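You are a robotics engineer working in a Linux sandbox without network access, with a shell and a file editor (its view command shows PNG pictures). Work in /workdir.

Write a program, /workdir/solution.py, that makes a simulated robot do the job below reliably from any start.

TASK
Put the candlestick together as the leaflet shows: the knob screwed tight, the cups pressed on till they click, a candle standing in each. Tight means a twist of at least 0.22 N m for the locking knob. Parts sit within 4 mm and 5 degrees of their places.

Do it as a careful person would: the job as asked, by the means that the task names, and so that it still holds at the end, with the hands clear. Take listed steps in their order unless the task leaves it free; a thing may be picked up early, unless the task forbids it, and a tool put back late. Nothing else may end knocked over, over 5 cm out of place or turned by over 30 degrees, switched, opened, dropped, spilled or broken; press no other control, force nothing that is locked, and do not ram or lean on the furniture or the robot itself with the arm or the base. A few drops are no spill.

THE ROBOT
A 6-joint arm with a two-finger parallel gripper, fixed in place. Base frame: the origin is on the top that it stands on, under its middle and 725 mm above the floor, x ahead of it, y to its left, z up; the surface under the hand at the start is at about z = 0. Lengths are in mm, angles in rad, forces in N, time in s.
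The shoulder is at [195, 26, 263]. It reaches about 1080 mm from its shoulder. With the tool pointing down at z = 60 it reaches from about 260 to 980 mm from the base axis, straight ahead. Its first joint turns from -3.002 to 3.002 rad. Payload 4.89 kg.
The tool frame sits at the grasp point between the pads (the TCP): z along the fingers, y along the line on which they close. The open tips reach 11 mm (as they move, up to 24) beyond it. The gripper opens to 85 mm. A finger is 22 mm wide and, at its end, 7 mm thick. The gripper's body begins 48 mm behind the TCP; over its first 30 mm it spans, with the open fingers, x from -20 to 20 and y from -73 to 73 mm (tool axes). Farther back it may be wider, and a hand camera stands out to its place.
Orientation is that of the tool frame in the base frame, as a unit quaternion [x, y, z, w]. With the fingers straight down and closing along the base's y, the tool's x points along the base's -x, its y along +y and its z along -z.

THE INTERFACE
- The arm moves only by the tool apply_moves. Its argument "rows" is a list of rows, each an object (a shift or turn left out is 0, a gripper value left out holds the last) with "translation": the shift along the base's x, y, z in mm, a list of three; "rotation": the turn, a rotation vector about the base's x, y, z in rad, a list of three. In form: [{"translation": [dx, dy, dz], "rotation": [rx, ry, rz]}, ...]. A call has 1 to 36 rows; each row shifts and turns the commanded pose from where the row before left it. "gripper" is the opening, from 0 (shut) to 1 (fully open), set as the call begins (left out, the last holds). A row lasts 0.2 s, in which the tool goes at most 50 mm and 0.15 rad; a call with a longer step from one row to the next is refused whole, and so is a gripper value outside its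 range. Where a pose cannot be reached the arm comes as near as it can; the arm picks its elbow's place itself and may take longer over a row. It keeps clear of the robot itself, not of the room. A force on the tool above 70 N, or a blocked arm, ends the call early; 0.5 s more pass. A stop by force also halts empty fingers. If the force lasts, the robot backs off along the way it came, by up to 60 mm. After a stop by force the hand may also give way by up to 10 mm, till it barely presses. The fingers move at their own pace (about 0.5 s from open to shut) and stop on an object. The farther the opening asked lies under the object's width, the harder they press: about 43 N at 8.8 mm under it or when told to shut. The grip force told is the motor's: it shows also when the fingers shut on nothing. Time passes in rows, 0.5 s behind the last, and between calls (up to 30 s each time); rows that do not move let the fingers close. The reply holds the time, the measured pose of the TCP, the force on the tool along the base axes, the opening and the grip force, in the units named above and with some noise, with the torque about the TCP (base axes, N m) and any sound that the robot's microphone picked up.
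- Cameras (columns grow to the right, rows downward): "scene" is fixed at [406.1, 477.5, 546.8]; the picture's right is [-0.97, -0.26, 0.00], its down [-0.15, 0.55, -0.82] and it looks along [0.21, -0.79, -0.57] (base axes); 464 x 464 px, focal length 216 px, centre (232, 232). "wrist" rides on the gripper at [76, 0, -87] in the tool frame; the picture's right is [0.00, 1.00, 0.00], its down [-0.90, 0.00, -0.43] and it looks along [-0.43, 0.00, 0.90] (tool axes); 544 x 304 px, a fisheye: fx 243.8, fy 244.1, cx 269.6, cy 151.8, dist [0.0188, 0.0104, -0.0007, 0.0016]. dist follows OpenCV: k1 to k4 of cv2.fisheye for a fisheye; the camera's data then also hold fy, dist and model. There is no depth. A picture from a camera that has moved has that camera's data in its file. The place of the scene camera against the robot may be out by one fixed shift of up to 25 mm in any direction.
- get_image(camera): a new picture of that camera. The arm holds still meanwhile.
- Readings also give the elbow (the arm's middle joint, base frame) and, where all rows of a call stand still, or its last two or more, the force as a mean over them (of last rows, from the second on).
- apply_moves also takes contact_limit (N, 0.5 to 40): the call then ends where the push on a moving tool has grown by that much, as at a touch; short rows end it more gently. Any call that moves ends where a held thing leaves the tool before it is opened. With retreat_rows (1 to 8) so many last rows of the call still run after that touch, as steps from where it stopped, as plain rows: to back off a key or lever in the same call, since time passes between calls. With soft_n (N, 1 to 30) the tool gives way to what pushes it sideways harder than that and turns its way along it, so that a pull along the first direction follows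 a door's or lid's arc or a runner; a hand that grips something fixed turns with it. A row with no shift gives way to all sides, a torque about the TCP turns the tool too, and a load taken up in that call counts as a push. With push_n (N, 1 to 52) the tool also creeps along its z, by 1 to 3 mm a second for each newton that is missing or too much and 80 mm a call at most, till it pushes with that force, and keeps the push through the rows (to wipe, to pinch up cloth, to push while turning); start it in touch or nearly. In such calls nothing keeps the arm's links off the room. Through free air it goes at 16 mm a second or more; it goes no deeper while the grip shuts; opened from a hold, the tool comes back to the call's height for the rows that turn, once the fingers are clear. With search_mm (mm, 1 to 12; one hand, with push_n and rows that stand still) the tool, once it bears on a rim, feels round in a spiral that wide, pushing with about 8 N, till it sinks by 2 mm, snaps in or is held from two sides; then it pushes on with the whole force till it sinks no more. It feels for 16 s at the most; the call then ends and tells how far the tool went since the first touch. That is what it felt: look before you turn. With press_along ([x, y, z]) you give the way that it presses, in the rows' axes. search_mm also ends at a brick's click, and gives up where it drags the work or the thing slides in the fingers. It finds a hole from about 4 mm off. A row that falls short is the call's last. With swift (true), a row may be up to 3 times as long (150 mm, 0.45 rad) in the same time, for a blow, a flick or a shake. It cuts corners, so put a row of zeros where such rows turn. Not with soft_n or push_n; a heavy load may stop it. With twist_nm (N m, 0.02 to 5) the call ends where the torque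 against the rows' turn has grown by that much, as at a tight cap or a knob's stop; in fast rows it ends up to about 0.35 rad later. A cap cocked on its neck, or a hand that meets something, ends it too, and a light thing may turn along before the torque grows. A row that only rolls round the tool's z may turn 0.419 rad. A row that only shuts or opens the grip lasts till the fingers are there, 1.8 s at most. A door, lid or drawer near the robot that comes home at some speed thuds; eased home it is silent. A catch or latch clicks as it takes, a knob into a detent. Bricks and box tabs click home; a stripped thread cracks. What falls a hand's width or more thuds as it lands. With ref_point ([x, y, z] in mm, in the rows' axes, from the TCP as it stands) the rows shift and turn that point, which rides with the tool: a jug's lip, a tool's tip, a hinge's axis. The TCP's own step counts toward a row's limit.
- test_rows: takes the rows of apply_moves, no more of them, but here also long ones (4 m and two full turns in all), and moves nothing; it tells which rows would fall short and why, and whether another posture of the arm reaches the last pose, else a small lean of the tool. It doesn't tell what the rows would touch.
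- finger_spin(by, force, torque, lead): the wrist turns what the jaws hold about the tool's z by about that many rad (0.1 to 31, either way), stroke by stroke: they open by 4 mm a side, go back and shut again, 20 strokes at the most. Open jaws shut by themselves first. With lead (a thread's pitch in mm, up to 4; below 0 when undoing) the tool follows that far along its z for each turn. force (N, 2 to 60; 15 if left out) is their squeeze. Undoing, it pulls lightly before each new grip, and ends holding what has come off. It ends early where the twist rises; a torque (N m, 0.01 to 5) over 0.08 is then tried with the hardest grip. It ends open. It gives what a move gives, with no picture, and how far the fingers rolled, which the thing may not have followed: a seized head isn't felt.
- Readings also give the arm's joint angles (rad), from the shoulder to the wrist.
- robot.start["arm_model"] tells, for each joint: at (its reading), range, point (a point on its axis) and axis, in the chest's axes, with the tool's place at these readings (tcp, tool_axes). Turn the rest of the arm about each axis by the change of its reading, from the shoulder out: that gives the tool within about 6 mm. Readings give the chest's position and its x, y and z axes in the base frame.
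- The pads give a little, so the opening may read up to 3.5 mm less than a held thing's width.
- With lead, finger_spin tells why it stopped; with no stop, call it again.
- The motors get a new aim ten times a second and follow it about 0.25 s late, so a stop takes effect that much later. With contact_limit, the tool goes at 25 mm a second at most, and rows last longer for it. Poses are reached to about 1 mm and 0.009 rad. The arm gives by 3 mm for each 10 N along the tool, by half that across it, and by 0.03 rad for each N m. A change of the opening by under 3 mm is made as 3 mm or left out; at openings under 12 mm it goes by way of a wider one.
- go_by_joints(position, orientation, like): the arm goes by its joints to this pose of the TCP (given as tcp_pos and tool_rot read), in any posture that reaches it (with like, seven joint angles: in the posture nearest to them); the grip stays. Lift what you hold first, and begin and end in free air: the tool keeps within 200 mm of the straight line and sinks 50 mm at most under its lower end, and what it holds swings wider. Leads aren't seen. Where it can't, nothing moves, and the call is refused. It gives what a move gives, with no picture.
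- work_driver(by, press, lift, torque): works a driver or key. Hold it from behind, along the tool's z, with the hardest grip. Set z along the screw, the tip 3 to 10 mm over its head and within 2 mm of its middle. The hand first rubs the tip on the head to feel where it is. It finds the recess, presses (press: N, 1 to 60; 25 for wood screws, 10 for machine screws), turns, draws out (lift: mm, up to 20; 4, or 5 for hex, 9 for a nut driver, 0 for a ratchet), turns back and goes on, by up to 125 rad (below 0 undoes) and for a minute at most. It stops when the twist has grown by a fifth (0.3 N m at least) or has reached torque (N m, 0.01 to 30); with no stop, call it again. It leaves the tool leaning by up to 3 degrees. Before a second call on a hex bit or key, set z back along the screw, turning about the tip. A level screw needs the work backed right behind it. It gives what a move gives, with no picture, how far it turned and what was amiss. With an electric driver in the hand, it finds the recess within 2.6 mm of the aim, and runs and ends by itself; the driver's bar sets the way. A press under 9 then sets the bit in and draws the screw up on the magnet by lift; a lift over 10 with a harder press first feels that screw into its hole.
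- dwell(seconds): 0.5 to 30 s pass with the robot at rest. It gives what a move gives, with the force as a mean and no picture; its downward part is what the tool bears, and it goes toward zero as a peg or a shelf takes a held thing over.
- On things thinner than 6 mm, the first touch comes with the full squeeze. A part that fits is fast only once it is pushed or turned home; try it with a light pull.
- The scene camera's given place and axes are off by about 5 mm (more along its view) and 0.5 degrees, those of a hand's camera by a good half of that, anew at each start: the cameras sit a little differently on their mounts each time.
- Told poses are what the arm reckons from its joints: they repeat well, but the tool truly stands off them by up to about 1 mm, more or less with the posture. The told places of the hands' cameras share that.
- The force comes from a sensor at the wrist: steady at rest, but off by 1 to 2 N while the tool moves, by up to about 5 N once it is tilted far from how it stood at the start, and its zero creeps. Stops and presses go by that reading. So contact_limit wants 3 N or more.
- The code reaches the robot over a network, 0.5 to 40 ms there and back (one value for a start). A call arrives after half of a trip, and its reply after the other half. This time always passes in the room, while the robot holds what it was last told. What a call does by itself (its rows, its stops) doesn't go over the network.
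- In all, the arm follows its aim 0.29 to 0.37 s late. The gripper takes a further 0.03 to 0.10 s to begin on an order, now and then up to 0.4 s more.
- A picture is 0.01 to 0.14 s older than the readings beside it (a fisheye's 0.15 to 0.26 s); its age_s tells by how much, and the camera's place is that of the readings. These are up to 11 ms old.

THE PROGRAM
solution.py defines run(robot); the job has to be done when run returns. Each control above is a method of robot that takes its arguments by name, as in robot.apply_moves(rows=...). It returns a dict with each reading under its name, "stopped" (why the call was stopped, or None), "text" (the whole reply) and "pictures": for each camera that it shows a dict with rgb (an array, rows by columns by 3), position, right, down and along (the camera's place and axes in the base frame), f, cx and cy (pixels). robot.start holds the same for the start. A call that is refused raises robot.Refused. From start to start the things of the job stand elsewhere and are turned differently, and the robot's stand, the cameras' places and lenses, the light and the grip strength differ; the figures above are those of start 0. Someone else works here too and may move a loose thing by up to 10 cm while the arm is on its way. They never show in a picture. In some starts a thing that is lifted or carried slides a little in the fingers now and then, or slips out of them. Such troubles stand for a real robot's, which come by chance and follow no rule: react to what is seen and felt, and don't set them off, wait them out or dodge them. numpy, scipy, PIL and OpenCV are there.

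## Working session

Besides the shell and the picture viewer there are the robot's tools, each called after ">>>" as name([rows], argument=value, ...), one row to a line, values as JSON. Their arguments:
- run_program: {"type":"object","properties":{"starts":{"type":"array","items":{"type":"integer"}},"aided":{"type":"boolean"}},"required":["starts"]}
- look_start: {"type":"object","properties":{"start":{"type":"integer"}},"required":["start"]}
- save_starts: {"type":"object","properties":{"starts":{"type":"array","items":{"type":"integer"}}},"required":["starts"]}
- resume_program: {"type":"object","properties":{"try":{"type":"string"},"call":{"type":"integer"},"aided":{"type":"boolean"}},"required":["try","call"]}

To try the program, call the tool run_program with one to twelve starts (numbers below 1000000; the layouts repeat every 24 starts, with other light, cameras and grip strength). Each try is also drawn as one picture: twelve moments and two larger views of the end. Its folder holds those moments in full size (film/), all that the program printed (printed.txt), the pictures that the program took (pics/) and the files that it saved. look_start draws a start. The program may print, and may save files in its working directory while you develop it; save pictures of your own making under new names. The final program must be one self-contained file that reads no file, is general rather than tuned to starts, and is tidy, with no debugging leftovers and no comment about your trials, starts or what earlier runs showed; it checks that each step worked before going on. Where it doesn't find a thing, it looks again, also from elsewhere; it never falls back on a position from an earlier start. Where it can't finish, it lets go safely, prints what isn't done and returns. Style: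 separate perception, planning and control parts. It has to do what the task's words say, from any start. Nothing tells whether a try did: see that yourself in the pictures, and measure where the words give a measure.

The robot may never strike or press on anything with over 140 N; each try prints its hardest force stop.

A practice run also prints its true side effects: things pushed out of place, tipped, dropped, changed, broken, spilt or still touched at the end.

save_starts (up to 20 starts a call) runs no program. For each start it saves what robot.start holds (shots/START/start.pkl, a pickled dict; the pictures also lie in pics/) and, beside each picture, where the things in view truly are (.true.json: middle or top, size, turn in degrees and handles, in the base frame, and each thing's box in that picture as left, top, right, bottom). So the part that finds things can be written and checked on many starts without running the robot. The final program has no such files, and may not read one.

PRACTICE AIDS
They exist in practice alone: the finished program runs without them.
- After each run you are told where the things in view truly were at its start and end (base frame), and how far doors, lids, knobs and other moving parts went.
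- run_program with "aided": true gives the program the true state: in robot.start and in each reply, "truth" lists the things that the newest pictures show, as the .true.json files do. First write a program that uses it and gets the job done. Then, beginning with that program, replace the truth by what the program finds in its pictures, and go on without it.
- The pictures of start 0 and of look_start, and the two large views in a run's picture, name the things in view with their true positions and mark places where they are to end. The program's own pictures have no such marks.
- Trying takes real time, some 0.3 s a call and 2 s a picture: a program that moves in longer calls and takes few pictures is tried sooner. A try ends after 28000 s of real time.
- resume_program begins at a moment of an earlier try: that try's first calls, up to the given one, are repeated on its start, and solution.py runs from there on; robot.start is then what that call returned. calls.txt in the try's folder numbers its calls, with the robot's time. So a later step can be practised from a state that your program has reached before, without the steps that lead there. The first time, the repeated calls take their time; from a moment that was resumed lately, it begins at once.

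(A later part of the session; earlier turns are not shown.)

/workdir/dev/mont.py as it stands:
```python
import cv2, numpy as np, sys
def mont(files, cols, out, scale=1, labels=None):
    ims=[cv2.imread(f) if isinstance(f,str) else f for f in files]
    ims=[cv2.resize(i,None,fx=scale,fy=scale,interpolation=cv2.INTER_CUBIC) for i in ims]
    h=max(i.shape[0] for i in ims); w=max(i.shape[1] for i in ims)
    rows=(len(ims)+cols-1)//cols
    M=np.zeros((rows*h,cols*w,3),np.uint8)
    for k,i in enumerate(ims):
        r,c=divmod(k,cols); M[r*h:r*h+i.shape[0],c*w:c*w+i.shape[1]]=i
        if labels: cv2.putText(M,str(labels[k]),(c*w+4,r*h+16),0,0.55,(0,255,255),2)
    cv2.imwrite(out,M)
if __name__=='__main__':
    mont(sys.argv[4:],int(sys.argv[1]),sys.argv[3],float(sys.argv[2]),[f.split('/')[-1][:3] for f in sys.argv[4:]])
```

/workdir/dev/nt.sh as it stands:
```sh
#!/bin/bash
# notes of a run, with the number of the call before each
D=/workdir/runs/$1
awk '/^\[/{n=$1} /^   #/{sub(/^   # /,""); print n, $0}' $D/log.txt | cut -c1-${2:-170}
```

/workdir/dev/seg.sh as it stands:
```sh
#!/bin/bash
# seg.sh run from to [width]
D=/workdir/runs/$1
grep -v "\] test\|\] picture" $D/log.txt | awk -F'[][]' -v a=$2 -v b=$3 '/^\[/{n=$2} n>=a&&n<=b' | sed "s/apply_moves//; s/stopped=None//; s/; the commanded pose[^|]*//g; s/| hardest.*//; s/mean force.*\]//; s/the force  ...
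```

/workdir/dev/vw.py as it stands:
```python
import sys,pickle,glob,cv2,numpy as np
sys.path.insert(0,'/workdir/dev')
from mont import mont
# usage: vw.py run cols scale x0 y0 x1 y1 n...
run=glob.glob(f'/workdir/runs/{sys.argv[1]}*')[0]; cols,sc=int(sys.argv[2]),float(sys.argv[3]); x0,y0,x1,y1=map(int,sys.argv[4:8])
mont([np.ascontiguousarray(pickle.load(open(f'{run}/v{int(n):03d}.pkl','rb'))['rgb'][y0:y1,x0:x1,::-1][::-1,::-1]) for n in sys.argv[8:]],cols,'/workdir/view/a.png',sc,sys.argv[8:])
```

>>> run_program(starts=[100,108,112,101,102,107])

```text
start 100: the program ran to its end; ended at 669 s after 375 calls; force stops 0; side effects: none; picture: runs/017_start100/film.png
truly, at the start (base frame, mm): candlestick foot middle [290.0, -300.0, 57.0], turned -165.0 degrees; candlestick arm middle [374.0, -16.0, 40.0], turned -18.0 degrees; taper candle middle [353.0, -458.0, 54.0], turned -90.0 degrees; candlestick arm middle [361.0, -55.0, 40.0], turned -18.0 degrees; taper candle middle [353.0, -508.0, 54.0], turned -90.0 degrees; candlestick arm middle [348.0, -95.0, 40.0], turned -18.0 degrees; taper candle middle [353.0, -558.0, 54.0], turned -90.0 degrees; candlestick arm middle [335.0, -135.0, 40.0], turned -18.0 degrees; taper candle middle [353.0, -608.0, 54.0], turned -90.0 degrees; candle cup middle [305.0, -480.0, 20.0], turned -90.0 degrees; candle cup middle [426.0, -664.0, 18.0], turned 67.0 degrees; candle cup middle [87.0, -360.0, 18.0], turned -96.0 degrees; candle cup middle [197.0, -726.0, 18.0], turned 78.0 degrees; locking knob middle [129.0, -449.0, 20.0], turned 153.0 degrees; cup holder middle [237.0, -592.0, 12.0], turned -88.0 degrees; candle holder middle [353.0, -533.0, 14.0], turned -90.0 degrees
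truly, at the end (base frame, mm): candlestick foot middle [290.0, -300.0, 57.0], turned -165.0 degrees; candlestick arm middle [273.0, -238.0, 85.0], turned 106.0 degrees; taper candle middle [397.0, -274.0, 165.0], turned -75.0 degrees; candlestick arm middle [228.0, -318.0, 86.0], turned -164.0 degrees; taper candle middle [320.0, -406.0, 166.0], turned -90.0 degrees; candlestick arm middle [353.0, -285.0, 86.0], turned 14.0 degrees; taper candle middle [186.0, -330.0, 166.0], turned -105.0 degrees; candlestick arm middle [308.0, -363.0, 86.0], turned -75.0 degrees; taper candle middle [261.0, -194.0, 165.0], turned -44.0 degrees; candle cup middle [320.0, -406.0, 120.0], turned 91.0 degrees; candle cup middle [396.0, -274.0, 120.0], turned 112.0 degrees; candle cup middle [185.0, -330.0, 120.0], turned -126.0 degrees; candle cup middle [261.0, -195.0, 120.0], turned 50.0 degrees; locking knob middle [290.0, -300.0, 122.0], turned -178.0 degrees; leaflet middle [567.0, -374.0, 133.0], turned -90.0 degrees; arm holder middle [354.0, -75.0, 11.0], turned -108.0 degrees
there is no free way for the arm; trying again
there is no free way for the arm; trying again
The candlestick is put together.

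start 108: the program ran to its end; ended at 529 s after 284 calls; force stops 0; side effects: none; picture: runs/017_start108/film.png
truly, at the start (base frame, mm): candlestick foot middle [197.0, -582.0, 57.0], turned 67.0 degrees; candlestick arm middle [212.0, -873.0, 40.0], turned 166.0 degrees; taper candle middle [170.0, -372.0, 54.0], turned 82.0 degrees; candlestick arm middle [222.0, -832.0, 40.0], turned 166.0 degrees; taper candle middle [177.0, -323.0, 54.0], turned 82.0 degrees; candlestick arm middle [232.0, -791.0, 40.0], turned 166.0 degrees; taper candle middle [184.0, -273.0, 54.0], turned 82.0 degrees; candlestick arm middle [242.0, -750.0, 40.0], turned 166.0 degrees; taper candle middle [191.0, -224.0, 54.0], turned 82.0 degrees; candle cup middle [366.0, -264.0, 18.0], turned 2.0 degrees; candle cup middle [82.0, -242.0, 18.0], turned 120.0 degrees; candle cup middle [188.0, -135.0, 18.0], turned 171.0 degrees; candle cup middle [346.0, -387.0, 18.0], turned -90.0 degrees; locking knob middle [351.0, -464.0, 20.0], turned 73.0 degrees; cup holder middle [286.0, -306.0, 12.0], turned 97.0 degrees; candle holder middle [181.0, -298.0, 14.0], turned 82.0 degrees
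truly, at the end (base frame, mm): candlestick foot middle [197.0, -581.0, 57.0], turned 67.0 degrees; candlestick arm middle [222.0, -521.0, 86.0], turned 67.0 degrees; taper candle middle [170.0, -372.0, 54.0], turned 82.0 degrees; candlestick arm middle [257.0, -606.0, 86.0], turned -23.0 degrees; taper candle middle [177.0, -323.0, 54.0], turned 82.0 degrees; candlestick arm middle [173.0, -641.0, 86.0], turned -112.0 degrees; taper candle middle [184.0, -273.0, 54.0], turned 82.0 degrees; candlestick arm middle [138.0, -555.0, 86.0], turned 156.0 degrees; taper candle middle [191.0, -224.0, 54.0], turned 82.0 degrees; candle cup middle [97.0, -538.0, 120.0], turned -5.0 degrees; candle cup middle [121.0, -179.0, 18.0], turned 133.0 degrees; candle cup middle [200.0, -179.0, 17.0], turned 0.0 degrees; candle cup middle [155.0, -682.0, 120.0], turned -98.0 degrees; locking knob middle [197.0, -581.0, 122.0], turned 94.0 degrees; cup holder middle [286.0, -306.0, 12.0], turned 97.0 degrees; candle holder middle [181.0, -298.0, 14.0], turned 82.0 degrees
a cup is not where it was; trying again
there is no way to grip a cup; trying again
the cup slipped out of the fingers; trying again
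there is no way to grip a cup; trying again
there is no way to grip a cup; trying again
there is no way to grip a cup; trying again
there is no way to grip a cup; trying again
there is no way to grip a cup; trying again
there is no way to grip a cup; trying again
Stopped: too much went wrong with the cups.
Not mounted: 2 cup(s), 4 candle(s).

start 112: the program ran to its end; ended at 647 s after 397 calls; force stops 0; side effects: none; picture: runs/017_start112/film.png
truly, at the start (base frame, mm): candlestick foot middle [312.0, -255.0, 57.0], turned -90.0 degrees; candlestick arm middle [413.0, 6.0, 40.0], turned 3.0 degrees; taper candle middle [407.0, -472.0, 54.0], turned -106.0 degrees; candlestick arm middle [415.0, -36.0, 40.0], turned 3.0 degrees; taper candle middle [394.0, -520.0, 54.0], turned -106.0 degrees; candlestick arm middle [417.0, -78.0, 40.0], turned 3.0 degrees; taper candle middle [380.0, -568.0, 54.0], turned -106.0 degrees; candlestick arm middle [419.0, -120.0, 40.0], turned 3.0 degrees; taper candle middle [367.0, -616.0, 54.0], turned -106.0 degrees; candle cup middle [226.0, -722.0, 18.0], turned 171.0 degrees; candle cup middle [214.0, -419.0, 18.0], turned -96.0 degrees; candle cup middle [446.0, -400.0, 18.0], turned 3.0 degrees; candle cup middle [149.0, -557.0, 18.0], turned -159.0 degrees; locking knob middle [154.0, -250.0, 20.0], turned -155.0 degrees; leaflet middle [616.0, -288.0, 133.0], turned -93.0 degrees; candle holder middle [387.0, -544.0, 14.0], turned -106.0 degrees
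truly, at the end (base frame, mm): candlestick foot middle [312.0, -255.0, 57.0], turned -90.0 degrees; candlestick arm middle [313.0, -190.0, 85.0], turned 90.0 degrees; taper candle middle [407.0, -472.0, 54.0], turned -106.0 degrees; candlestick arm middle [247.0, -255.0, 85.0], turned 180.0 degrees; taper candle middle [394.0, -520.0, 54.0], turned -106.0 degrees; candlestick arm middle [312.0, -321.0, 85.0], turned -90.0 degrees; taper candle middle [380.0, -568.0, 54.0], turned -106.0 degrees; candlestick arm middle [377.0, -256.0, 85.0], turned 0.0 degrees; taper candle middle [367.0, -616.0, 54.0], turned -106.0 degrees; candle cup middle [226.0, -722.0, 18.0], turned 171.0 degrees; candle cup middle [214.0, -419.0, 18.0], turned -96.0 degrees; candle cup middle [446.0, -400.0, 18.0], turned 3.0 degrees; candle cup middle [149.0, -557.0, 18.0], turned -159.0 degrees; locking knob middle [70.0, -430.0, 20.0], turned -75.0 degrees; cup holder middle [265.0, -560.0, 12.0], turned -90.0 degrees
the knob slipped out of the fingers; trying again
the knob slipped out of the fingers; trying again
Stopped: too much went wrong with the knobs.
Not mounted: 1 knob(s), 4 cup(s), 4 candle(s).

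start 101: the program ran to its end; ended at 562 s after 382 calls; force stops 0; side effects: none; picture: runs/017_start101/film.png
truly, at the start (base frame, mm): candlestick foot middle [292.0, -449.0, 57.0], turned 4.0 degrees; candlestick arm middle [300.0, -131.0, 40.0], turned -6.0 degrees; taper candle middle [379.0, -581.0, 54.0], turned -92.0 degrees; candlestick arm middle [295.0, -173.0, 40.0], turned -6.0 degrees; taper candle middle [377.0, -631.0, 54.0], turned -92.0 degrees; candlestick arm middle [291.0, -214.0, 40.0], turned -6.0 degrees; taper candle middle [376.0, -681.0, 54.0], turned -92.0 degrees; candlestick arm middle [287.0, -256.0, 40.0], turned -6.0 degrees; taper candle middle [375.0, -731.0, 54.0], turned -92.0 degrees; candle cup middle [272.0, -765.0, 18.0], turned 21.0 degrees; candle cup middle [98.0, -570.0, 18.0], turned 159.0 degrees; candle cup middle [118.0, -468.0, 18.0], turned 109.0 degrees; candle cup middle [189.0, -821.0, 17.0], turned 64.0 degrees; locking knob middle [330.0, -5.0, 20.0], turned 84.0 degrees; cup holder middle [233.0, -692.0, 12.0], turned -97.0 degrees
truly, at the end (base frame, mm): candlestick foot middle [292.0, -449.0, 57.0], turned 4.0 degrees; candlestick arm middle [287.0, -385.0, 85.0], turned 94.0 degrees; taper candle middle [379.0, -581.0, 54.0], turned -92.0 degrees; candlestick arm middle [227.0, -454.0, 85.0], turned -176.0 degrees; taper candle middle [377.0, -631.0, 54.0], turned -92.0 degrees; candlestick arm middle [297.0, -514.0, 85.0], turned -86.0 degrees; taper candle middle [376.0, -681.0, 54.0], turned -92.0 degrees; candlestick arm middle [357.0, -445.0, 85.0], turned 4.0 degrees; taper candle middle [375.0, -731.0, 54.0], turned -92.0 degrees; candle cup middle [272.0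, -765.0, 18.0], turned 21.0 degrees; candle cup middle [98.0, -570.0, 18.0], turned 159.0 degrees; candle cup middle [118.0, -468.0, 18.0], turned 109.0 degrees; candle cup middle [189.0, -821.0, 17.0], turned 64.0 degrees; locking knob middle [-20.0, -430.0, 20.0], turned -30.0 degrees
Stopped: too much went wrong with the knobs.
Not mounted: 1 knob(s), 4 cup(s), 4 candle(s).

start 102: the program ran to its end; ended at 524 s after 280 calls; force stops 0; side effects: none; picture: runs/017_start102/film.png
truly, at the start (base frame, mm): candlestick foot middle [599.0, 138.0, 57.0], turned 34.0 degrees; candlestick arm middle [759.0, 376.0, 40.0], turned -12.0 degrees; taper candle middle [479.0, -63.0, 54.0], turned -147.0 degrees; candlestick arm middle [750.0, 335.0, 40.0], turned -12.0 degrees; taper candle middle [437.0, -90.0, 54.0], turned -147.0 degrees; candlestick arm middle [741.0, 294.0, 40.0], turned -12.0 degrees; taper candle middle [395.0, -117.0, 54.0], turned -147.0 degrees; candlestick arm middle [732.0, 253.0, 40.0], turned -12.0 degrees; taper candle middle [353.0, -144.0, 54.0], turned -147.0 degrees; candle cup middle [317.0, 71.0, 18.0], turned 27.0 degrees; candle cup middle [236.0, -143.0, 18.0], turned 104.0 degrees; candle cup middle [430.0, 117.0, 18.0], turned 43.0 degrees; candle cup middle [432.0, -240.0, 18.0], turned 20.0 degrees; locking knob middle [477.0, 236.0, 20.0], turned 166.0 degrees; arm holder middle [745.0, 315.0, 11.0], turned -102.0 degrees
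truly, at the end (base frame, mm): candlestick foot middle [599.0, 138.0, 57.0], turned 34.0 degrees; candlestick arm middle [563.0, 192.0, 86.0], turned 123.0 degrees; taper candle middle [660.0, 47.0, 165.0], turned -128.0 degrees; candlestick arm middle [546.0, 102.0, 85.0], turned -146.0 degrees; taper candle middle [539.0, 229.0, 166.0], turned -99.0 degrees; candlestick arm middle [653.0, 173.0, 86.0], turned 33.0 degrees; taper candle middle [508.0, 77.0, 165.0], turned -113.0 degrees; candlestick arm middle [635.0, 84.0, 85.0], turned -56.0 degrees; taper candle middle [690.0, 197.0, 166.0], turned -84.0 degrees; candle cup middle [690.0, 198.0, 120.0], turned -54.0 degrees; candle cup middle [660.0, 47.0, 120.0], turned 138.0 degrees; candle cup middle [508.0, 77.0, 120.0], turned 18.0 degrees; candle cup middle [539.0, 229.0, 120.0], turned 54.0 degrees; locking knob middle [599.0, 138.0, 122.0], turned 138.0 degrees; leaflet middle [729.0, -86.0, 133.0], turned -124.0 degrees; arm holder middle [745.0, 315.0, 11.0], turned -102.0 degrees
The candlestick is put together.

start 107: the program ran to its end; ended at 528 s after 299 calls; force stops 0; side effects: none; picture: runs/017_start107/film.png
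truly, at the start (base frame, mm): candlestick foot middle [550.0, -272.0, 57.0], turned -179.0 degrees; candlestick arm middle [811.0, -241.0, 40.0], turned -114.0 degrees; taper candle middle [429.0, -302.0, 54.0], turned -170.0 degrees; candlestick arm middle [773.0, -224.0, 40.0], turned -114.0 degrees; taper candle middle [380.0, -310.0, 54.0], turned -170.0 degrees; candlestick arm middle [734.0, -207.0, 40.0], turned -114.0 degrees; taper candle middle [331.0, -319.0, 54.0], turned -170.0 degrees; candlestick arm middle [696.0, -191.0, 40.0], turned -114.0 degrees; taper candle middle [282.0, -328.0, 54.0], turned -170.0 degrees; candle cup middle [335.0, -105.0, 18.0], turned 79.0 degrees; candle cup middle [578.0, -386.0, 18.0], turned 0.0 degrees; candle cup middle [535.0, -155.0, 18.0], turned 128.0 degrees; candle cup middle [242.0, -414.0, 18.0], turned 0.0 degrees; locking knob middle [462.0, -42.0, 20.0], turned -14.0 degrees; cup holder middle [290.0, -215.0, 12.0], turned 180.0 degrees
truly, at the end (base frame, mm): candlestick foot middle [550.0, -271.0, 57.0], turned -179.0 degrees; candlestick arm middle [550.0, -207.0, 86.0], turned 90.0 degrees; taper candle middle [661.0, -270.0, 165.0], turned -155.0 degrees; candlestick arm middle [615.0, -270.0, 85.0], turned 1.0 degrees; taper candle middle [550.0, -162.0, 165.0], turned -139.0 degrees; candlestick arm middle [486.0, -273.0, 86.0], turned -178.0 degrees; taper candle middle [441.0, -274.0, 166.0], turned -153.0 degrees; candlestick arm middle [552.0, -336.0, 86.0], turned -89.0 degrees; taper candle middle [553.0, -380.0, 166.0], turned -138.0 degrees; candle cup middle [441.0, -274.0, 120.0], turned 36.0 degrees; candle cup middle [553.0, -380.0, 120.0], turned -14.0 degrees; candle cup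 middle [660.0, -270.0, 120.0], turned 83.0 degrees; candle cup middle [550.0, -162.0, 120.0], turned -180.0 degrees; locking knob middle [550.0, -271.0, 122.0], turned -71.0 degrees; leaflet middle [617.0, -537.0, 133.0], turned -179.0 degrees; candle holder middle [356.0, -315.0, 14.0], turned -170.0 degrees
The candlestick is put together.
```

```bash
cd /workdir; dev/nt.sh 017_start101 | grep -A28 "pick knob" | head -42;  dev/nt.sh 017_start112 | grep -A50 "pick knob" | head -50
```

```text
[84] pick knob (0 11 30 None 32.30) 83 0.83 [0.4 -2.9 -0.2] [329.1 -2.7 19.4]
[85] at grip [0.2 -0.3 -0.4]
[90] held knob 0.82 [-0.2 -0.0 -0.6] [0.2 -0.4 -0.1]
[92] put down knob 0.00 [0.1 -0.3 0.6]
[97] pick knob (0 11 30 None 32.30) 82 0.92 [0.2 -0.5 -0.5] [-20.0 -430.0 19.6]
[98] at grip [0.5 -0.9 -0.7]
[103] held knob 0.89 [-0.7 0.2 -0.7] [0.1 -0.4 -0.1]
[105] put down knob 0.00 [-0.3 0.1 0.8]
[110] pick knob (0 11 30 None 32.30) 82 0.90 [-0.3 -0.1 -0.5] [-20.0 -430.0 19.6]
[111] at grip [0.2 -0.7 0.0]
[116] held knob 0.86 [-0.7 0.1 -0.6] [0.0 -0.6 0.0]
[118] put down knob 0.00 [0.7 -0.5 0.6]
[123] pick knob (0 11 30 None 32.30) 82 0.92 [1.1 -1.1 -0.5] [-20.0 -430.0 19.6]
[124] at grip [-0.3 0.0 -0.4]
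[129] held knob 0.89 [-1.2 0.2 -0.2] [0.1 -0.6 -0.1]
[131] put down knob 0.00 [0.1 -0.1 0.6]
[136] pick knob (0 11 30 None 32.30) 82 0.90 [0.5 -0.2 -0.4] [-20.0 -430.0 19.6]
[137] at grip [0.1 -0.6 1.1]
[142] held knob 0.80 [-1.0 0.1 -0.7] [0.1 -0.9 -0.1]
[144] put down knob 0.00 [0.3 -0.6 0.6]
[149] pick knob (0 11 30 None 32.30) 82 0.92 [0.3 -1.0 -0.6] [-20.0 -430.0 19.6]
[150] at grip [-0.5 -0.3 0.6]
[155] held knob 0.84 [-0.5 0.2 -1.5] [0.0 -1.2 -0.0]
[157] put down knob 0.00 [0.4 0.4 1.4]
[162] pick knob (0 11 30 None 32.30) 82 0.89 [0.1 0.6 -0.5] [-20.0 -430.0 19.6]
[163] at grip [-0.4 0.2 -0.6]
[168] held knob 0.88 [-0.4 0.1 -0.7] [0.2 -0.5 -0.1]
[170] put down knob 0.00 [0.2 -0.4 0.8]
[175] pick knob (0 11 30 None 32.30) 82 0.87 [0.4 -0.2 -0.4] [-20.0 -430.0 19.6]
[176] at grip [-0.1 -0.8 0.2]
[181] held knob 0.82 [-0.6 0.2 -0.6] [0.1 -0.9 -0.0]
[183] put down knob 0.00 [0.1 -0.1 0.8]
[188] pick knob (0 11 30 None 32.30) 82 0.89 [0.4 -0.3 -0.3] [-20.0 -430.0 19.6]
[189] at grip [-0.2 -0.3 -0.5]
[194] held knob 0.85 [-1.0 0.1 -0.5] [0.1 -0.7 -0.1]
[196] put down knob 0.00 [-0.0 0.0 0.5]
[201] pick knob (0 11 30 None 32.30) 82 0.92 [-0.1 -0.1 -0.5] [-20.0 -430.0 19.6]
[202] at grip [0.0 -0.2 -0.6]
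[207] held knob 0.86 [-0.3 0.2 -0.7] [-0.1 -0.5 0.1]
[209] put down knob 0.00 [0.1 -0.3 0.9]
[214] pick knob (0 11 30 None 32.30) 82 0.92 [0.1 -0.6 -0.4] [-20.0 -430.0 19.6]
[215] at grip [-0.2 -0.7 -0.1]
[133] pick knob (0 11 -30 None 32.30) 89 0.90 [0.7 0.2 0.1] [153.4 -250.5 19.2]
[134] at grip [-1.1 -0.5 -0.1]
[139] held knob 0.85 [0.1 0.2 0.1] [-0.0 0.1 -0.0]
[141] put down knob 0.00 [-0.1 0.1 -0.5]
[146] pick knob (0 11 -10 None 32.30) 72 0.91 [0.3 0.4 -0.3] [70.0 -430.0 19.6]
[147] at grip [-0.8 -0.5 0.9]
[152] held knob 0.69 [0.2 0.1 0.3] [-0.1 0.1 -0.0]
[154] put down knob 0.00 [-0.4 0.1 -0.8]
[159] pick knob (0 11 -10 None 32.30) 71 0.91 [-0.3 0.5 -0.3] [70.0 -430.0 19.6]
[160] at grip [0.1 -0.7 0.3]
[165] held knob 0.72 [-0.1 0.2 0.3] [-0.1 0.1 -0.0]
[167] put down knob 0.00 [-0.4 0.2 -0.4]
[172] pick knob (0 11 -10 None 32.30) 71 0.92 [-0.3 0.3 -0.1] [70.0 -430.0 19.6]
[173] at grip [-0.4 0.0 0.6]
[178] held knob 0.73 [0.1 0.0 0.3] [0.1 1.0 0.0]
[180] put down knob 0.00 [-0.2 0.0 -0.6]
[185] pick knob (0 11 -10 None 32.30) 71 0.92 [-0.3 0.0 -0.2] [70.0 -430.0 19.6]
[186] at grip [-0.4 -0.1 0.3]
[191] held knob 0.73 [-0.1 0.3 -0.1] [-0.0 0.5 -0.0]
[193] put down knob 0.00 [0.5 0.4 -0.2]
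[198] pick knob (0 11 -10 None 32.30) 71 0.92 [0.8 0.3 -0.3] [70.0 -430.0 19.6]
[199] at grip [-0.1 -0.3 -0.0]
[204] held knob 0.71 [0.0 0.1 0.2] [-0.1 -0.4 0.0]
[205] SETBACK the knob slipped out of the fingers
[226] spot candle ((0.58 (367.00 -614.00 54.00) True) (0.55 (380.00 -566.00 54.00) True) (0.50 (393.00 -518.00 54.00) True) (0.50 (405.00 -470.00 54.00) True) (0.32 (432.
[226] spot knob ((0.72 (69.00 -429.00 19.00) True))
[226] spot cup ((0.63 (445.00 -399.00 18.00) True) (0.56 (149.00 -557.00 17.00) True) (0.55 (214.00 -418.00 17.00) True) (0.55 (227.00 -721.00 17.00) True))
[229] pick knob (0 11 -10 None 32.30) 76 0.91 [0.2 -0.6 0.0] [68.7 -428.7 19.3]
[230] at grip [0.9 -0.7 0.1]
[234] SETBACK the knob slipped out of the fingers
[252] spot candle ((0.67 (394.00 -520.00 54.00) True) (0.61 (408.00 -472.00 54.00) True) (0.60 (380.00 -568.00 54.00) True) (0.48 (367.00 -616.00 54.00) True) (0.29 (435.
[252] spot knob ((0.75 (52.00 -378.00 20.00) True))
[252] spot cup ((0.59 (150.00 -556.00 17.00) True) (0.59 (214.00 -418.00 17.00) True) (0.57 (227.00 -722.00 17.00) True) (0.56 (445.00 -399.00 18.00) False))
[255] pick knob (0 11 -20 None 32.30) 75 0.93 [0.4 -0.3 -0.3] [52.2 -377.6 19.6]
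[256] at grip [0.0 -0.3 0.2]
[261] held knob 0.80 [0.1 0.0 -0.0] [0.4 -0.0 0.2]
[263] put down knob 0.00 [-0.3 0.3 -0.4]
[268] pick knob (0 11 -10 None 32.30) 74 0.93 [-0.6 0.4 -0.2] [70.0 -430.0 19.5]
[269] at grip [-0.4 -0.3 0.3]
[274] held knob 0.71 [-0.6 0.1 0.1] [0.1 0.2 0.0]
[276] put down knob 0.00 [-0.0 0.3 -0.5]
[281] pick knob (0 11 -10 None 32.30) 74 0.91 [0.0 0.2 -0.2] [70.0 -430.0 19.6]
[282] at grip [0.2 0.1 0.1]
[287] held knob 0.71 [0.2 0.2 0.2] [-0.2 0.2 -0.0]
[289] put down knob 0.00 [-0.2 0.3 -0.5]
[294] pick knob (0 11 -10 None 32.30) 74 0.92 [-0.1 0.3 -0.3] [70.0 -430.0 19.6]
[295] at grip [-1.0 0.0 0.1]
[300] held knob 0.74 [0.2 0.1 -0.1] [0.2 0.0 0.0]
[302] put down knob 0.00 [-0.1 -0.3 -0.1]
[307] pick knob (0 11 -10 None 32.30) 74 0.91 [0.4 -0.4 -0.3] [70.0 -430.0 19.6]
```

```bash
cd /workdir; dev/nt.sh 017_start108 260 | grep -A60 "pick cup" | head -48; dev/nt.sh 017_start100 | grep -A80 "cup" | grep -v "no way [0-9]* False" | sed -n 2,40p; dev/nt.sh 017_start100 | grep -c "no way"
```

```text
[135] pick cup (0 10 0 None 26.90) 1 0.87 [-0.1 -0.2 0.4] [346.0 -386.4 17.4]
[136] at grip [0.2 -0.5 0.2]
[141] held cup 0.88 [-1.3 0.2 1.0] [-0.1 -2.0 -0.0]
[141] carrier 2 0.81 [0.2 -0.9 -1.4] [-0.1 -0.6 0.1]
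[143] insert cup 0.98 [-0.5 -1.1] [0.8 -0.6 1.9]
[152] pick cup (0 10 0 None 26.90) 1 0.77 [0.1 0.2 -0.1] [366.1 -263.1 17.7]
[153] at grip [-0.0 -0.5 -0.1]
[158] held cup 0.87 [-1.8 0.2 3.4] [0.1 -1.9 -0.0]
[158] carrier 1 0.75 [0.9 -0.3 -0.9] [-0.3 -1.0 -0.2]
[160] insert cup -0.42 [-0.7 -0.1] [0.6 0.3 2.6]
[168] pick cup (0 10 -30 None 26.90) 86 0.00 [4.4 1.8 0.4] [81.5 -239.8 17.2]
[177] examined cup 0.00 [83.4 -238.4 17.5] 2.11
[177] SETBACK a cup is not where it was
[189] spot candle ((0.59 (171.00 -372.00 54.00) True) (0.55 (191.00 -223.00 54.00) True) (0.52 (177.00 -322.00 54.00) True) (0.51 (185.00 -272.00 54.00) True) (0.15 (162.00 -209.00 54.00) False) (0.15 (188.00 -134.00 54.00) False))
[189] spot cup ((0.58 (188.00 -134.00 18.00) True) (0.35 (137.00 -180.00 18.00) True))
[189] SETBACK there is no way to grip a cup
[193] pick cup (0 10 -30 None 26.90) 79 0.93 [1.1 -0.5 -0.1] [188.0 -133.7 17.8]
[194] at grip [-0.7 0.2 0.3]
[198] SETBACK the cup slipped out of the fingers
[210] spot candle ((0.73 (185.00 -273.00 54.00) True) (0.60 (192.00 -223.00 54.00) True) (0.55 (177.00 -324.00 54.00) True) (0.53 (170.00 -372.00 54.00) True) (0.38 (205.00 -180.00 54.00) False))
[210] spot cup ((0.45 (199.00 -178.00 18.00) False))
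[219] holder 0.95 [1.1 -2.4 -0.3]
[219] holder 0.92 [1.0 -0.4 -0.4]
[219] examined cup 0.78 [200.1 -178.4 15.6] 53.31
[219] SETBACK there is no way to grip a cup
[231] holder 0.96 [-0.2 -0.1 -0.1]
[231] holder 0.96 [-0.2 -0.1 -0.4]
[231] examined cup 0.76 [200.0 -178.3 16.3] 52.31
[231] SETBACK there is no way to grip a cup
[243] holder 0.92 [0.2 0.3 -0.1]
[243] holder 0.90 [0.1 0.1 -0.3]
[243] examined cup 0.70 [200.1 -178.2 15.7] 52.85
[243] SETBACK there is no way to grip a cup
[255] holder 0.93 [-0.2 -0.3 -0.2]
[255] holder 0.96 [0.0 -0.3 -0.3]
[255] examined cup 0.74 [199.9 -178.3 15.3] 53.50
[255] SETBACK there is no way to grip a cup
[267] holder 0.96 [0.2 0.0 0.0]
[267] holder 0.90 [-0.1 -0.1 -0.2]
[267] examined cup 0.71 [200.0 -178.5 15.4] 53.27
[267] SETBACK there is no way to grip a cup
[279] holder 0.95 [-0.1 0.1 -0.2]
[279] holder 0.93 [-0.0 0.2 -0.1]
[279] examined cup 0.72 [199.9 -178.2 15.3] 53.52
[279] SETBACK there is no way to grip a cup
[25] pick arm (45 20 0 0 10.00) 18 0.84 [-0.3 -0.9 0.4] [336.2 -133.6 39.5]
[26] at grip [0.5 -0.7 0.3]
[31] held arm 0.90 [0.3 -0.1 -0.5] [0.5 -0.2 0.0]
[31] carrier 3 0.95 [-0.0 0.1 0.0] [0.0 -0.0 -0.1]
[33] insert arm 0.44 [-0.7 0.2] [-0.6 -1.0 0.8]
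[36] confirm arm 3 0.80 [-4.5 0.2 2.6] 2.87
[39] pick arm (55 20 0 0 10.00) 17 0.80 [-0.4 -1.1 0.1] [349.3 -93.5 39.7]
[40] at grip [-0.1 -0.5 -0.3]
[45] held arm 0.84 [0.1 -0.1 -1.0] [0.5 -1.0 0.1]
[45] carrier 0 0.87 [-0.2 -0.5 -0.2] [0.0 0.0 0.1]
[47] insert arm 0.28 [0.2 0.2] [0.1 0.2 1.0]
[50] confirm arm 0 0.66 [-0.4 0.9 0.7] 0.94
[53] pick arm (45 20 0 0 10.00) 19 0.82 [-1.1 -1.5 -0.1] [362.5 -53.3 39.9]
[54] at grip [1.1 -0.1 -0.4]
[59] held arm 0.78 [-1.0 -0.0 1.9] [0.4 2.3 -0.0]
[59] carrier 2 0.71 [1.0 0.7 0.1] [0.0 -0.0 0.1]
[61] insert arm 18.71 [-0.2 -0.4] [0.0 0.4 0.2]
[62] pushed 0.01 [-1.2 -0.7] [-0.6 -0.2 1.5]
[65] confirm arm 2 0.76 [-3.7 0.8 2.4] 2.53
[68] pick arm (45 20 0 180 10.00) 49 0.87 [-1.2 -1.1 -0.1] [375.5 -13.6 39.5]
[69] at grip [-0.2 -0.1 -0.6]
[74] held arm 0.84 [-0.7 -0.1 -1.1] [0.0 -0.6 0.2]
[74] carrier 1 0.92 [-0.7 -0.3 -0.0] [-0.0 -0.0 0.9]
[76] insert arm 5.40 [-0.1 -0.9] [1.6 -2.0 -0.3]
[77] pushed 1.20 [0.2 -0.8] [0.7 0.1 2.4]
[80] confirm arm 1 0.91 [-2.2 -0.7 0.8] 1.21
[83] pick knob (0 11 0 None 32.30) 1 0.79 [-0.5 -0.2 0.3] [130.2 -448.4 18.8]
[84] at grip [0.1 -0.3 0.0]
[89] held knob 0.73 [-0.3 0.2 -0.4] [-0.2 0.4 0.0]
[89] carrier 0 0.92 [0.0 -0.2 -0.0] [0.0 -0.0 -1.0]
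[91] insert knob 8.11 [-0.3 0.1] [0.4 0.1 1.2]
[129] knob 0.91
[140] holder 0.85 [-0.8 -2.0 -0.1]
[140] holder 0.85 [-2.3 -1.2 -0.5]
[140] examined cup 0.72 [306.5 -479.4 18.9] 91.57
[143] pick cup (0 9 -100 None 39.00) 278 0.74 [-0.7 -0.0 -0.2] [306.5 -479.4 18.9]
[144] at grip [0.0 0.4 0.5]
[149] held cup 0.65 [-2.2 0.1 2.0] [0.1 0.6 -0.4]
[151] put down cup 50.00 [0.0 -0.3 -3.3]
80
```

View /workdir/runs/017_start108/film.png

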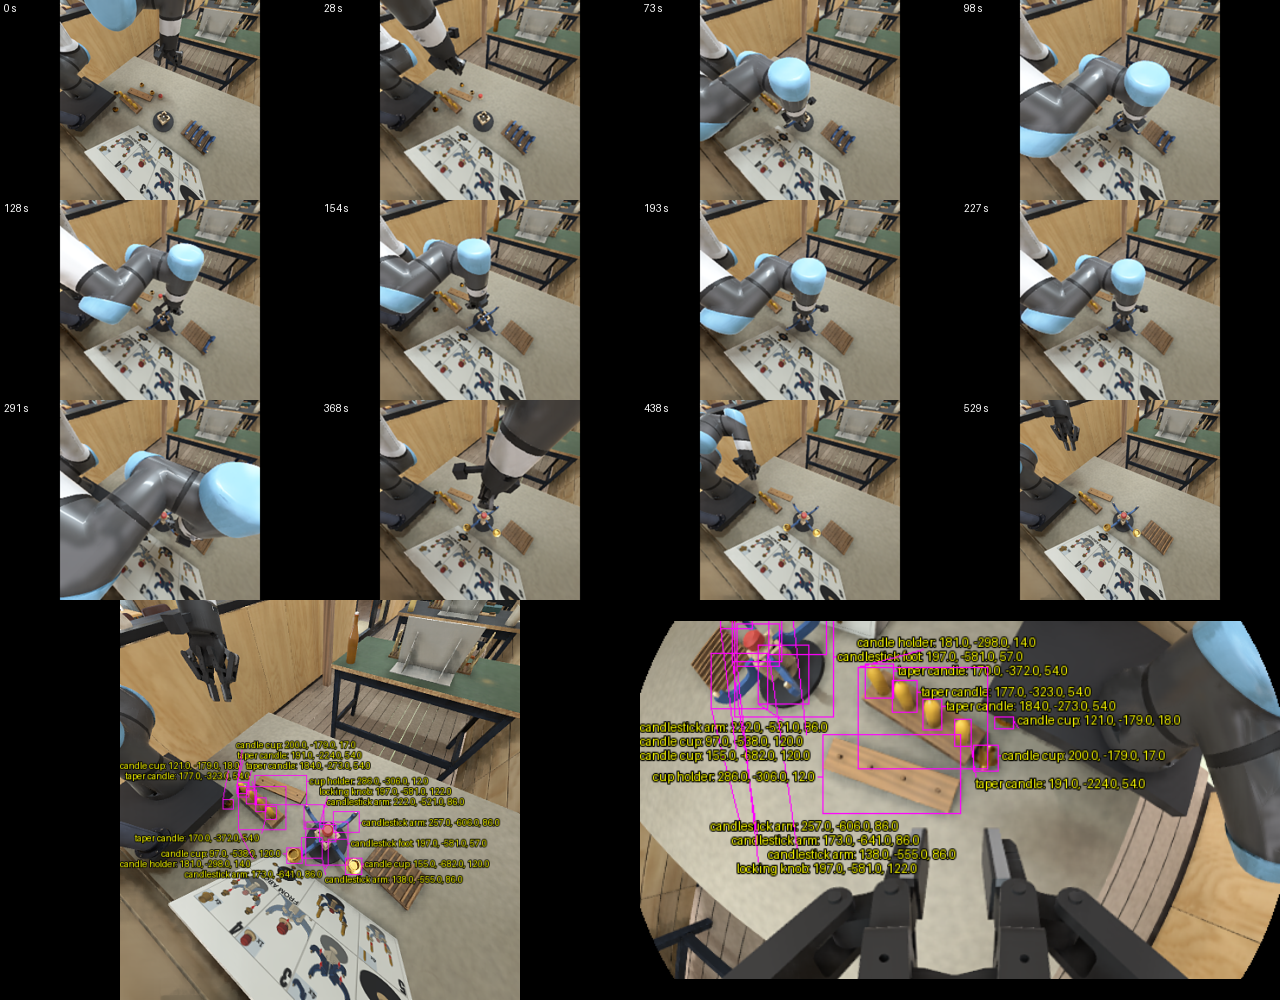

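```bash
cd /workdir; dev/nt.sh 017_start100 | awk '/put down cup 50/{f=1} f' | grep -v "no way [1-9]" | head -24; dev/seg.sh 017_start100 151 175 200 | grep -v "no way" | head -30
```

```text
[151] put down cup 50.00 [0.0 -0.3 -3.3]
[162] examined cup 0.69 [70.5 -520.9 16.4] 52.60
[165] pick cup (0 5 20 None 26.90) 52 0.58 [0.0 0.2 -0.1] [70.5 -520.9 16.4]
[166] at grip [-0.4 -0.4 0.2]
[168] no way 0 False
[168] SETBACK there is no free way for the arm
[170] no way 0 False
[170] SETBACK there is no free way for the arm
[175] held cup 0.68 [-1.7 -0.0 3.6] [-0.0 -3.3 0.0]
[175] carrier 1 0.70 [-1.3 -0.5 0.5] [0.2 0.5 0.2]
[177] insert cup 8.42 [0.4 -0.3] [-0.3 0.4 1.3]
[178] pushed 8.22 [0.7 -0.3] [-0.2 -0.6 1.1]
[182] held cup 0.64 [-1.5 -0.2 2.1] [-0.1 -0.9 0.0]
[182] carrier 1 0.74 [2.2 0.4 -2.0] [-0.6 -1.1 -0.2]
[184] insert cup 6.49 [0.3 -0.4] [0.3 -0.3 1.8]
[185] pushed 6.29 [0.5 -0.6] [0.1 -1.2 2.4]
[189] held cup 0.61 [1.6 0.4 -2.1] [-0.1 -0.5 -0.1]
[191] put down cup 0.00 [-0.3 0.3 -2.5]
[196] pick cup (0 10 0 None 26.90) 9 0.58 [1.8 -2.0 -0.0] [70.0 -520.0 17.6]
[197] at grip [-0.1 -0.8 -0.0]
[202] held cup 0.80 [-1.3 0.1 0.3] [0.0 -1.8 0.0]
[202] carrier 3 0.79 [-1.3 -0.5 -0.4] [-0.0 0.1 -0.1]
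[204] insert cup 9.93 [-0.4 -1.0] [-1.4 -1.5 0.2]
[205] pushed 0.73 [-0.2 -1.2] [-1.5 -0.5 -1.0]
[151] t=310.6  7 {contact_limit: 4} p=[69.9, -532.4, 23.8] q2=0.935 F=[0.1, 1.8, 2.9] M=[-0.38, 0.02, 0.12] w=39.3 g=43.5 stopped=stopped in row 7: TOUCH
   # put down cup 50.00 [0.0 -0.3 -3.3]
[152] t=311.9  2 {gripper: 0.67} p=[69.9, -532.4, 23.8] q2=0.935 F=[-0.4, 1.4, 2.4] M=[-0.43, -0.03, 0.06] w=57.2 g=0.0  
[153] t=313.3  4 {} p=[68.8, -585.2, 69.4] q2=0.977 F=[0.3, 1.9, 1.9] M=[-0.43, 0.02, 0.14] w=57.2 g=0.0  
[155] t=317.7  18 {gripper: 0.16} p=[70.5, -520.3, 179.6] q2=0.29 F=[0.5, 0.2, -0.5] M=[-0.05, 0.07, 0.03] w=14.4 g=0.0  
[158] t=322.2  19 {gripper: 0.16} p=[124.3, -446.9, 151.5] q2=0.166 F=[1.0, -0.6, -0.8] M=[0.05, 0.13, -0.08] w=14.4 g=0.0  
[161] t=326.0  15 {gripper: 0.16} p=[86.4, -524.0, 138.7] q2=0.323 F=[0.0, -0.1, 0.1] M=[0.0, -0.02, 0.01] w=14.4 g=0.1  
   # examined cup 0.69 [70.5 -520.9 16.4] 52.60
[164] t=335.0  13 {gripper: 0.52} p=[84.9, -463.8, 92.7] q2=0.569 F=[0.4, -1.9, -0.2] M=[0.22, 0.01, -0.11] w=45.6 g=0.0  
   # pick cup (0 5 20 None 26.90) 52 0.58 [0.0 0.2 -0.1] [70.5 -520.9 16.4]
[166] t=338.8  15 {contact_limit: 7} p=[71.6, -504.1, 36.0] q2=0.787 F=[0.6, -2.5, 0.0] M=[0.3, 0.02, -0.13] w=45.6 g=0.0  
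   # at grip [-0.4 -0.4 0.2]
[167] t=340.3  3 {gripper: 0.17} p=[71.6, -504.2, 36.4] q2=0.787 F=[0.1, -2.8, 1.2] M=[0.18, 0.02, -0.12] w=27.2 g=43.4  
[168] t=341.7  4 {} p=[76.8, -480.6, 76.5] q2=0.635 F=[0.1, -2.7, -1.1] M=[0.27, -0.02, -0.11] w=27.2 g=44.0  
   # SETBACK there is no free way for the arm
[169] t=347.3  5 {contact_limit: 15} p=[76.8, -480.7, 101.2] q2=0.531 F=[0.5, -2.4, -1.0] M=[0.23, 0.02, -0.15] w=27.2 g=43.7  
[170] t=350.1  11 {contact_limit: 15} p=[82.1, -452.4, 142.3] q2=0.33 F=[0.8, -2.8, -1.4] M=[0.26, 0.05, -0.15] w=27.2 g=44.0  
   # SETBACK there is no free way for the arm
[171] t=355.4  5 {contact_limit: 15} p=[82.2, -452.6, 166.8] q2=0.215 F=[0.4, -2.3, -0.7] M=[0.26, 0.01, -0.12] w=27.2 g=44.0  
[172] t=358.2  11 {contact_limit: 15} p=[87.5, -423.3, 207.5] q2=-0.035 F=[0.6, -2.5, -0.9] M=[0.27, 0.03, -0.14] w=27.2 g=44.1  
[174] t=363.5  22 {} p=[268.4, -195.9, 197.4] q2=-0.187 F=[1.4, 0.0, 0.1] M=[-0.03, 0.12, 0.03] w=27.2 g=44.2  
   # held cup 0.68 [-1.7 -0.0 3.6] [-0.0 -3.3 0.0]
   # carrier 1 0.70 [-1.3 -0.5 0.5] [0.2 0.5 0.2]
```

```bash
cd /workdir; grep "^\[17[678]\]\|^\[18[45]\]\|^\[20[4-8]\]" runs/017_start100/log.txt | cut -c1-520; python3 dev/vw.py 017_start100 3 2.2 170 60 370 240 175 182 202
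```

```text
[176] t=365.1 apply_moves 3 {} p=[271.3, -196.2, 167.6] q2=-0.152 F=[0.6, 0.3, -0.5] M=[-0.05, 0.04, 0.05] w=27.2 g=43.9 stopped=None 
[177] t=366.6 apply_moves 7 {'contact_limit': 5} p=[270.8, -196.5, 156.1] q2=-0.122 F=[1.1, 0.4, 1.4] M=[-0.1, 0.14, 0.04] w=26.8 g=43.7 stopped=stopped in row 5: the force on the tool changed by as much as was asked; the commanded pose now lies on the row's line, as far along as the tool got stopped in row 5: the force on the tool changed by as much as was asked; the commanded pose now lies on the row's line, as far along as the tool got
[178] t=368.1 apply_moves 9 {'contact_limit': np.float64(13.7)} p=[271.1, -196.5, 155.9] q2=-0.122 F=[1.2, -0.6, 1.2] M=[-0.07, 0.1, 0.02] w=26.8 g=43.8 stopped=stopped in row 5: the force on the tool changed by as much as was asked; the commanded pose now lies on the row's line, as far along as the tool got stopped in row 5: the force on the tool changed by as much as was asked; the commanded pose now lies on the row's line, as far along as the tool got
[184] t=373.9 apply_moves 7 {'contact_limit': 5} p=[271.2, -197.2, 156.0] q2=-0.127 F=[0.9, 0.1, 1.2] M=[-0.05, 0.11, 0.03] w=26.8 g=43.9 stopped=stopped in row 6: the force on the tool changed by as much as was asked; the commanded pose now lies on the row's line, as far along as the tool got stopped in row 6: the force on the tool changed by as much as was asked; the commanded pose now lies on the row's line, as far along as the tool got
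[185] t=375.4 apply_moves 8 {'contact_limit': np.float64(13.2)} p=[271.4, -197.4, 155.8] q2=-0.122 F=[0.7, -0.8, 1.8] M=[-0.09, 0.01, 0.05] w=26.8 g=43.9 stopped=stopped in row 4: the force on the tool changed by as much as was asked; the commanded pose now lies on the row's line, as far along as the tool got stopped in row 4: the force on the tool changed by as much as was asked; the commanded pose now lies on the row's line, as far along as the tool got
[204] t=404.3 apply_moves 8 {'contact_limit': 5} p=[319.3, -404.8, 152.3] q2=0.218 F=[-1.5, -1.6, -0.4] M=[-0.08, -0.06, 0.0] w=26.8 g=44.2 stopped=stopped in row 5: the force on the tool changed by as much as was asked; the commanded pose now lies on the row's line, as far along as the tool got stopped in row 5: the force on the tool changed by as much as was asked; the commanded pose now lies on the row's line, as far along as the tool got
[205] t=406.6 apply_moves 9 {'contact_limit': np.float64(14.8)} p=[319.5, -405.0, 143.1] q2=0.237 F=[-1.6, -0.6, -1.6] M=[-0.2, 0.03, 0.04] w=26.8 g=44.0 stopped=stopped in row 9: the force on the tool changed by as much as was asked; the commanded pose now lies on the row's line, as far along as the tool got heard: snap | stopped in row 9: the force on the tool changed by as much as was asked; the commanded pose now lies on the row's line, as far along as the tool got
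[206] t=409.0 apply_moves 9 {'contact_limit': 25} p=[319.9, -404.7, 142.9] q2=0.237 F=[-0.9, 1.8, 1.5] M=[-0.03, -0.04, 0.01] w=26.8 g=44.3 stopped=stopped in row 9: the force on the tool changed by as much as was asked; the commanded pose now lies on the row's line, as far along as the tool got stopped in row 9: the force on the tool changed by as much as was asked; the commanded pose now lies on the row's line, as far along as the tool got
[207] t=410.2 apply_moves 2 {'gripper': 0.5270588235294117} p=[319.8, -404.7, 142.9] q2=0.237 F=[-0.1, 0.2, 0.3] M=[-0.06, -0.04, 0.01] w=44.5 g=0.0 stopped=None mean force: [-0.14, 0.38, 0.28]
[208] t=411.9 apply_moves 5 {} p=[318.2, -405.5, 212.3] q2=0.108 F=[-0.3, 0.2, -0.3] M=[-0.04, -0.04, -0.01] w=44.5 g=0.0 stopped=None mean force: [-0.1, 0.12, -0.08]
```

View /workdir/view/a.png

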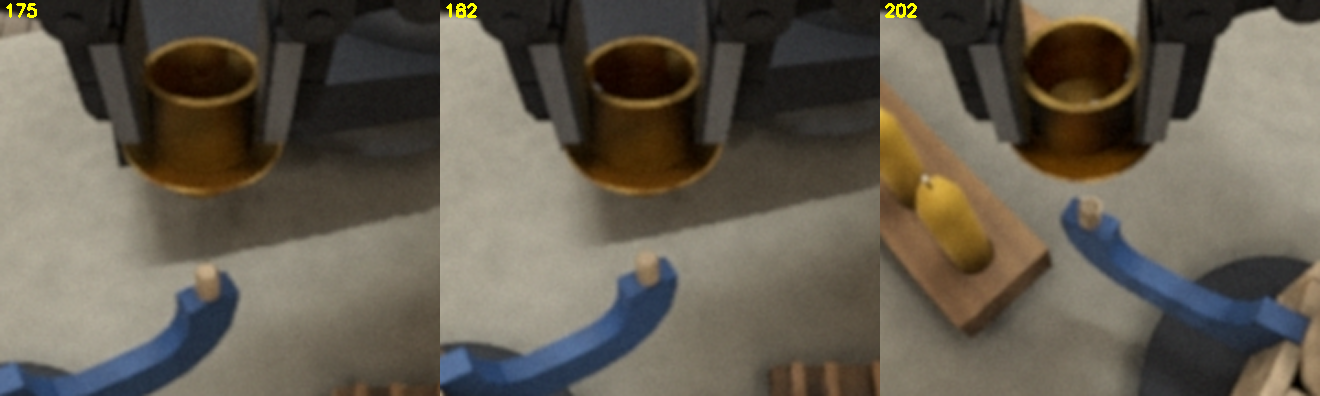

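```bash
cd /workdir; cat > dev/ins.sh <<'E'
#!/bin/bash
# one line of insertion heights per run
for d in /workdir/runs/$1_start*; do r=$(basename $d); echo -n "$r: "; /workdir/dev/nt.sh $r | grep "insert\|pushed\|SETBACK\|put down" | awk '{ if($2=="insert") printf "|%s %.0f", substr($3,1,3), $4; else if($2=="pushed") printf ">%.0f",$3; else if ($2=="put") printf "|down"; else printf "|!"}'; echo; done
E
chmod +x dev/ins.sh; dev/ins.sh 017; for r in 100 102 107 108; do dev/nt.sh 017_start$r | grep "held cup\|held candle" | cut -d' ' -f3- | tr '\n' ';'; echo; done
```

```text
017_start100: |arm 0|arm 0|arm 19>0|arm 5>1|kno 8|down|!|!|cup 8>8|cup 6>6|down|cup 10>1|cup 11>2|cup 9>0|cup 10>10|cup 10>10|down|cup 10>10|cup 10>10|cup 9>0|can -1|can 1|can -1|can -4
017_start101: |arm 0|arm -0|arm 25>0|arm -0|down|down|down|down|down|down|down|down|down|down|down|down|down|down|down|down|down|down|down|down|down|down|down
017_start102: |arm 0|arm 0|arm -0|arm 0|kno 8|cup 9>-0|down|cup 10>1|cup 10>2|cup 2|can -1|can 0|can 0|can 1
017_start107: |arm 17>-2|arm 1|arm -0|arm 0|kno 10>8|cup 2|cup 8>-0|cup 12>2|cup 1|can 18>18|can 18>18|can 18>18|can -1|can 1|can 1|can 2
017_start108: |arm 1|arm 1|arm 0|arm 2|kno 8|cup 1|cup -0|!|!|!|!|!|!|!|!|!
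017_start112: |arm -0|arm -0|arm 0|down|down|arm 19>-1|down|down|down|down|down|!|!|down|down|down|down|down|down|down|down|down|down|down
cup 0.65 [-2.2 0.1 2.0] [0.1 0.6 -0.4];cup 0.68 [-1.7 -0.0 3.6] [-0.0 -3.3 0.0];cup 0.64 [-1.5 -0.2 2.1] [-0.1 -0.9 0.0];cup 0.61 [1.6 0.4 -2.1] [-0.1 -0.5 -0.1];cup 0.80 [-1.3 0.1 0.3] [0.0 -1.8 0.0];cup 0.73 [-2.7 0.1 0.4] [-0.1 -2.3 0.0];cup 0.88 [-0.7 -0.1 -0.1] [-0.0 -1.8 0.0];cup 0.72 [-3.2 -0.1 1.1] [0.0 -2.1 0.0];cup 0.76 [0.2 0.1 -0.1] [0.1 -0.6 -0.0];cup 0.74 [-0.0 0.1 -0.1] [0.0 -0.9 0.0];cup 0.80 [-3.0 0.1 0.7] [0.0 -2.6 -0.0];candle 0.83 [-0.0 0.1 0.3] [0.3 0.2 0.0];candle 0.80 [-0.2 0.1 -0.1] [-0.0 -0.2 0.0];candle 0.86 [-1.5 0.0 1.0] [0.3 1.5 0.0];candle 0.67 [-0.4 0.2 4.3] [0.2 -2.7 0.1];
cup 0.85 [-1.0 0.0 0.2] [-0.0 -1.9 0.0];cup 0.74 [0.4 -0.2 0.9] [-0.2 1.9 0.4];cup 0.85 [-1.1 0.0 0.0] [-0.1 -1.4 0.0];cup 0.88 [-0.5 0.1 -0.7] [0.1 -0.7 0.0];cup 0.85 [0.5 -0.1 -1.5] [-0.1 -1.6 -0.1];candle 0.88 [-0.4 0.1 0.2] [0.1 0.4 -0.0];candle 0.90 [-0.6 0.0 -0.1] [0.3 0.3 -0.0];candle 0.91 [1.0 -0.0 -1.1] [0.1 -0.3 -0.0];candle 0.87 [1.1 0.0 -1.2] [0.1 -0.2 -0.0];
cup 0.79 [0.3 -0.1 -0.2] [-0.0 -1.1 -0.0];cup 0.71 [-1.9 -0.1 1.0] [-0.3 -0.1 0.1];cup 0.82 [0.5 -0.2 -1.4] [0.0 0.6 -0.0];cup 0.81 [-1.6 -0.1 0.1] [0.0 -0.9 0.0];candle 0.80 [0.5 0.0 1.6] [0.3 2.9 0.1];candle 0.88 [1.1 0.1 -1.7] [-0.0 -1.0 0.0];candle 0.90 [0.2 -0.0 -0.7] [-0.1 0.0 -0.0];candle 0.78 [0.3 0.0 -1.1] [-0.2 -1.1 0.0];
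cup 0.88 [-1.3 0.2 1.0] [-0.1 -2.0 -0.0];cup 0.87 [-1.8 0.2 3.4] [0.1 -1.9 -0.0];
```

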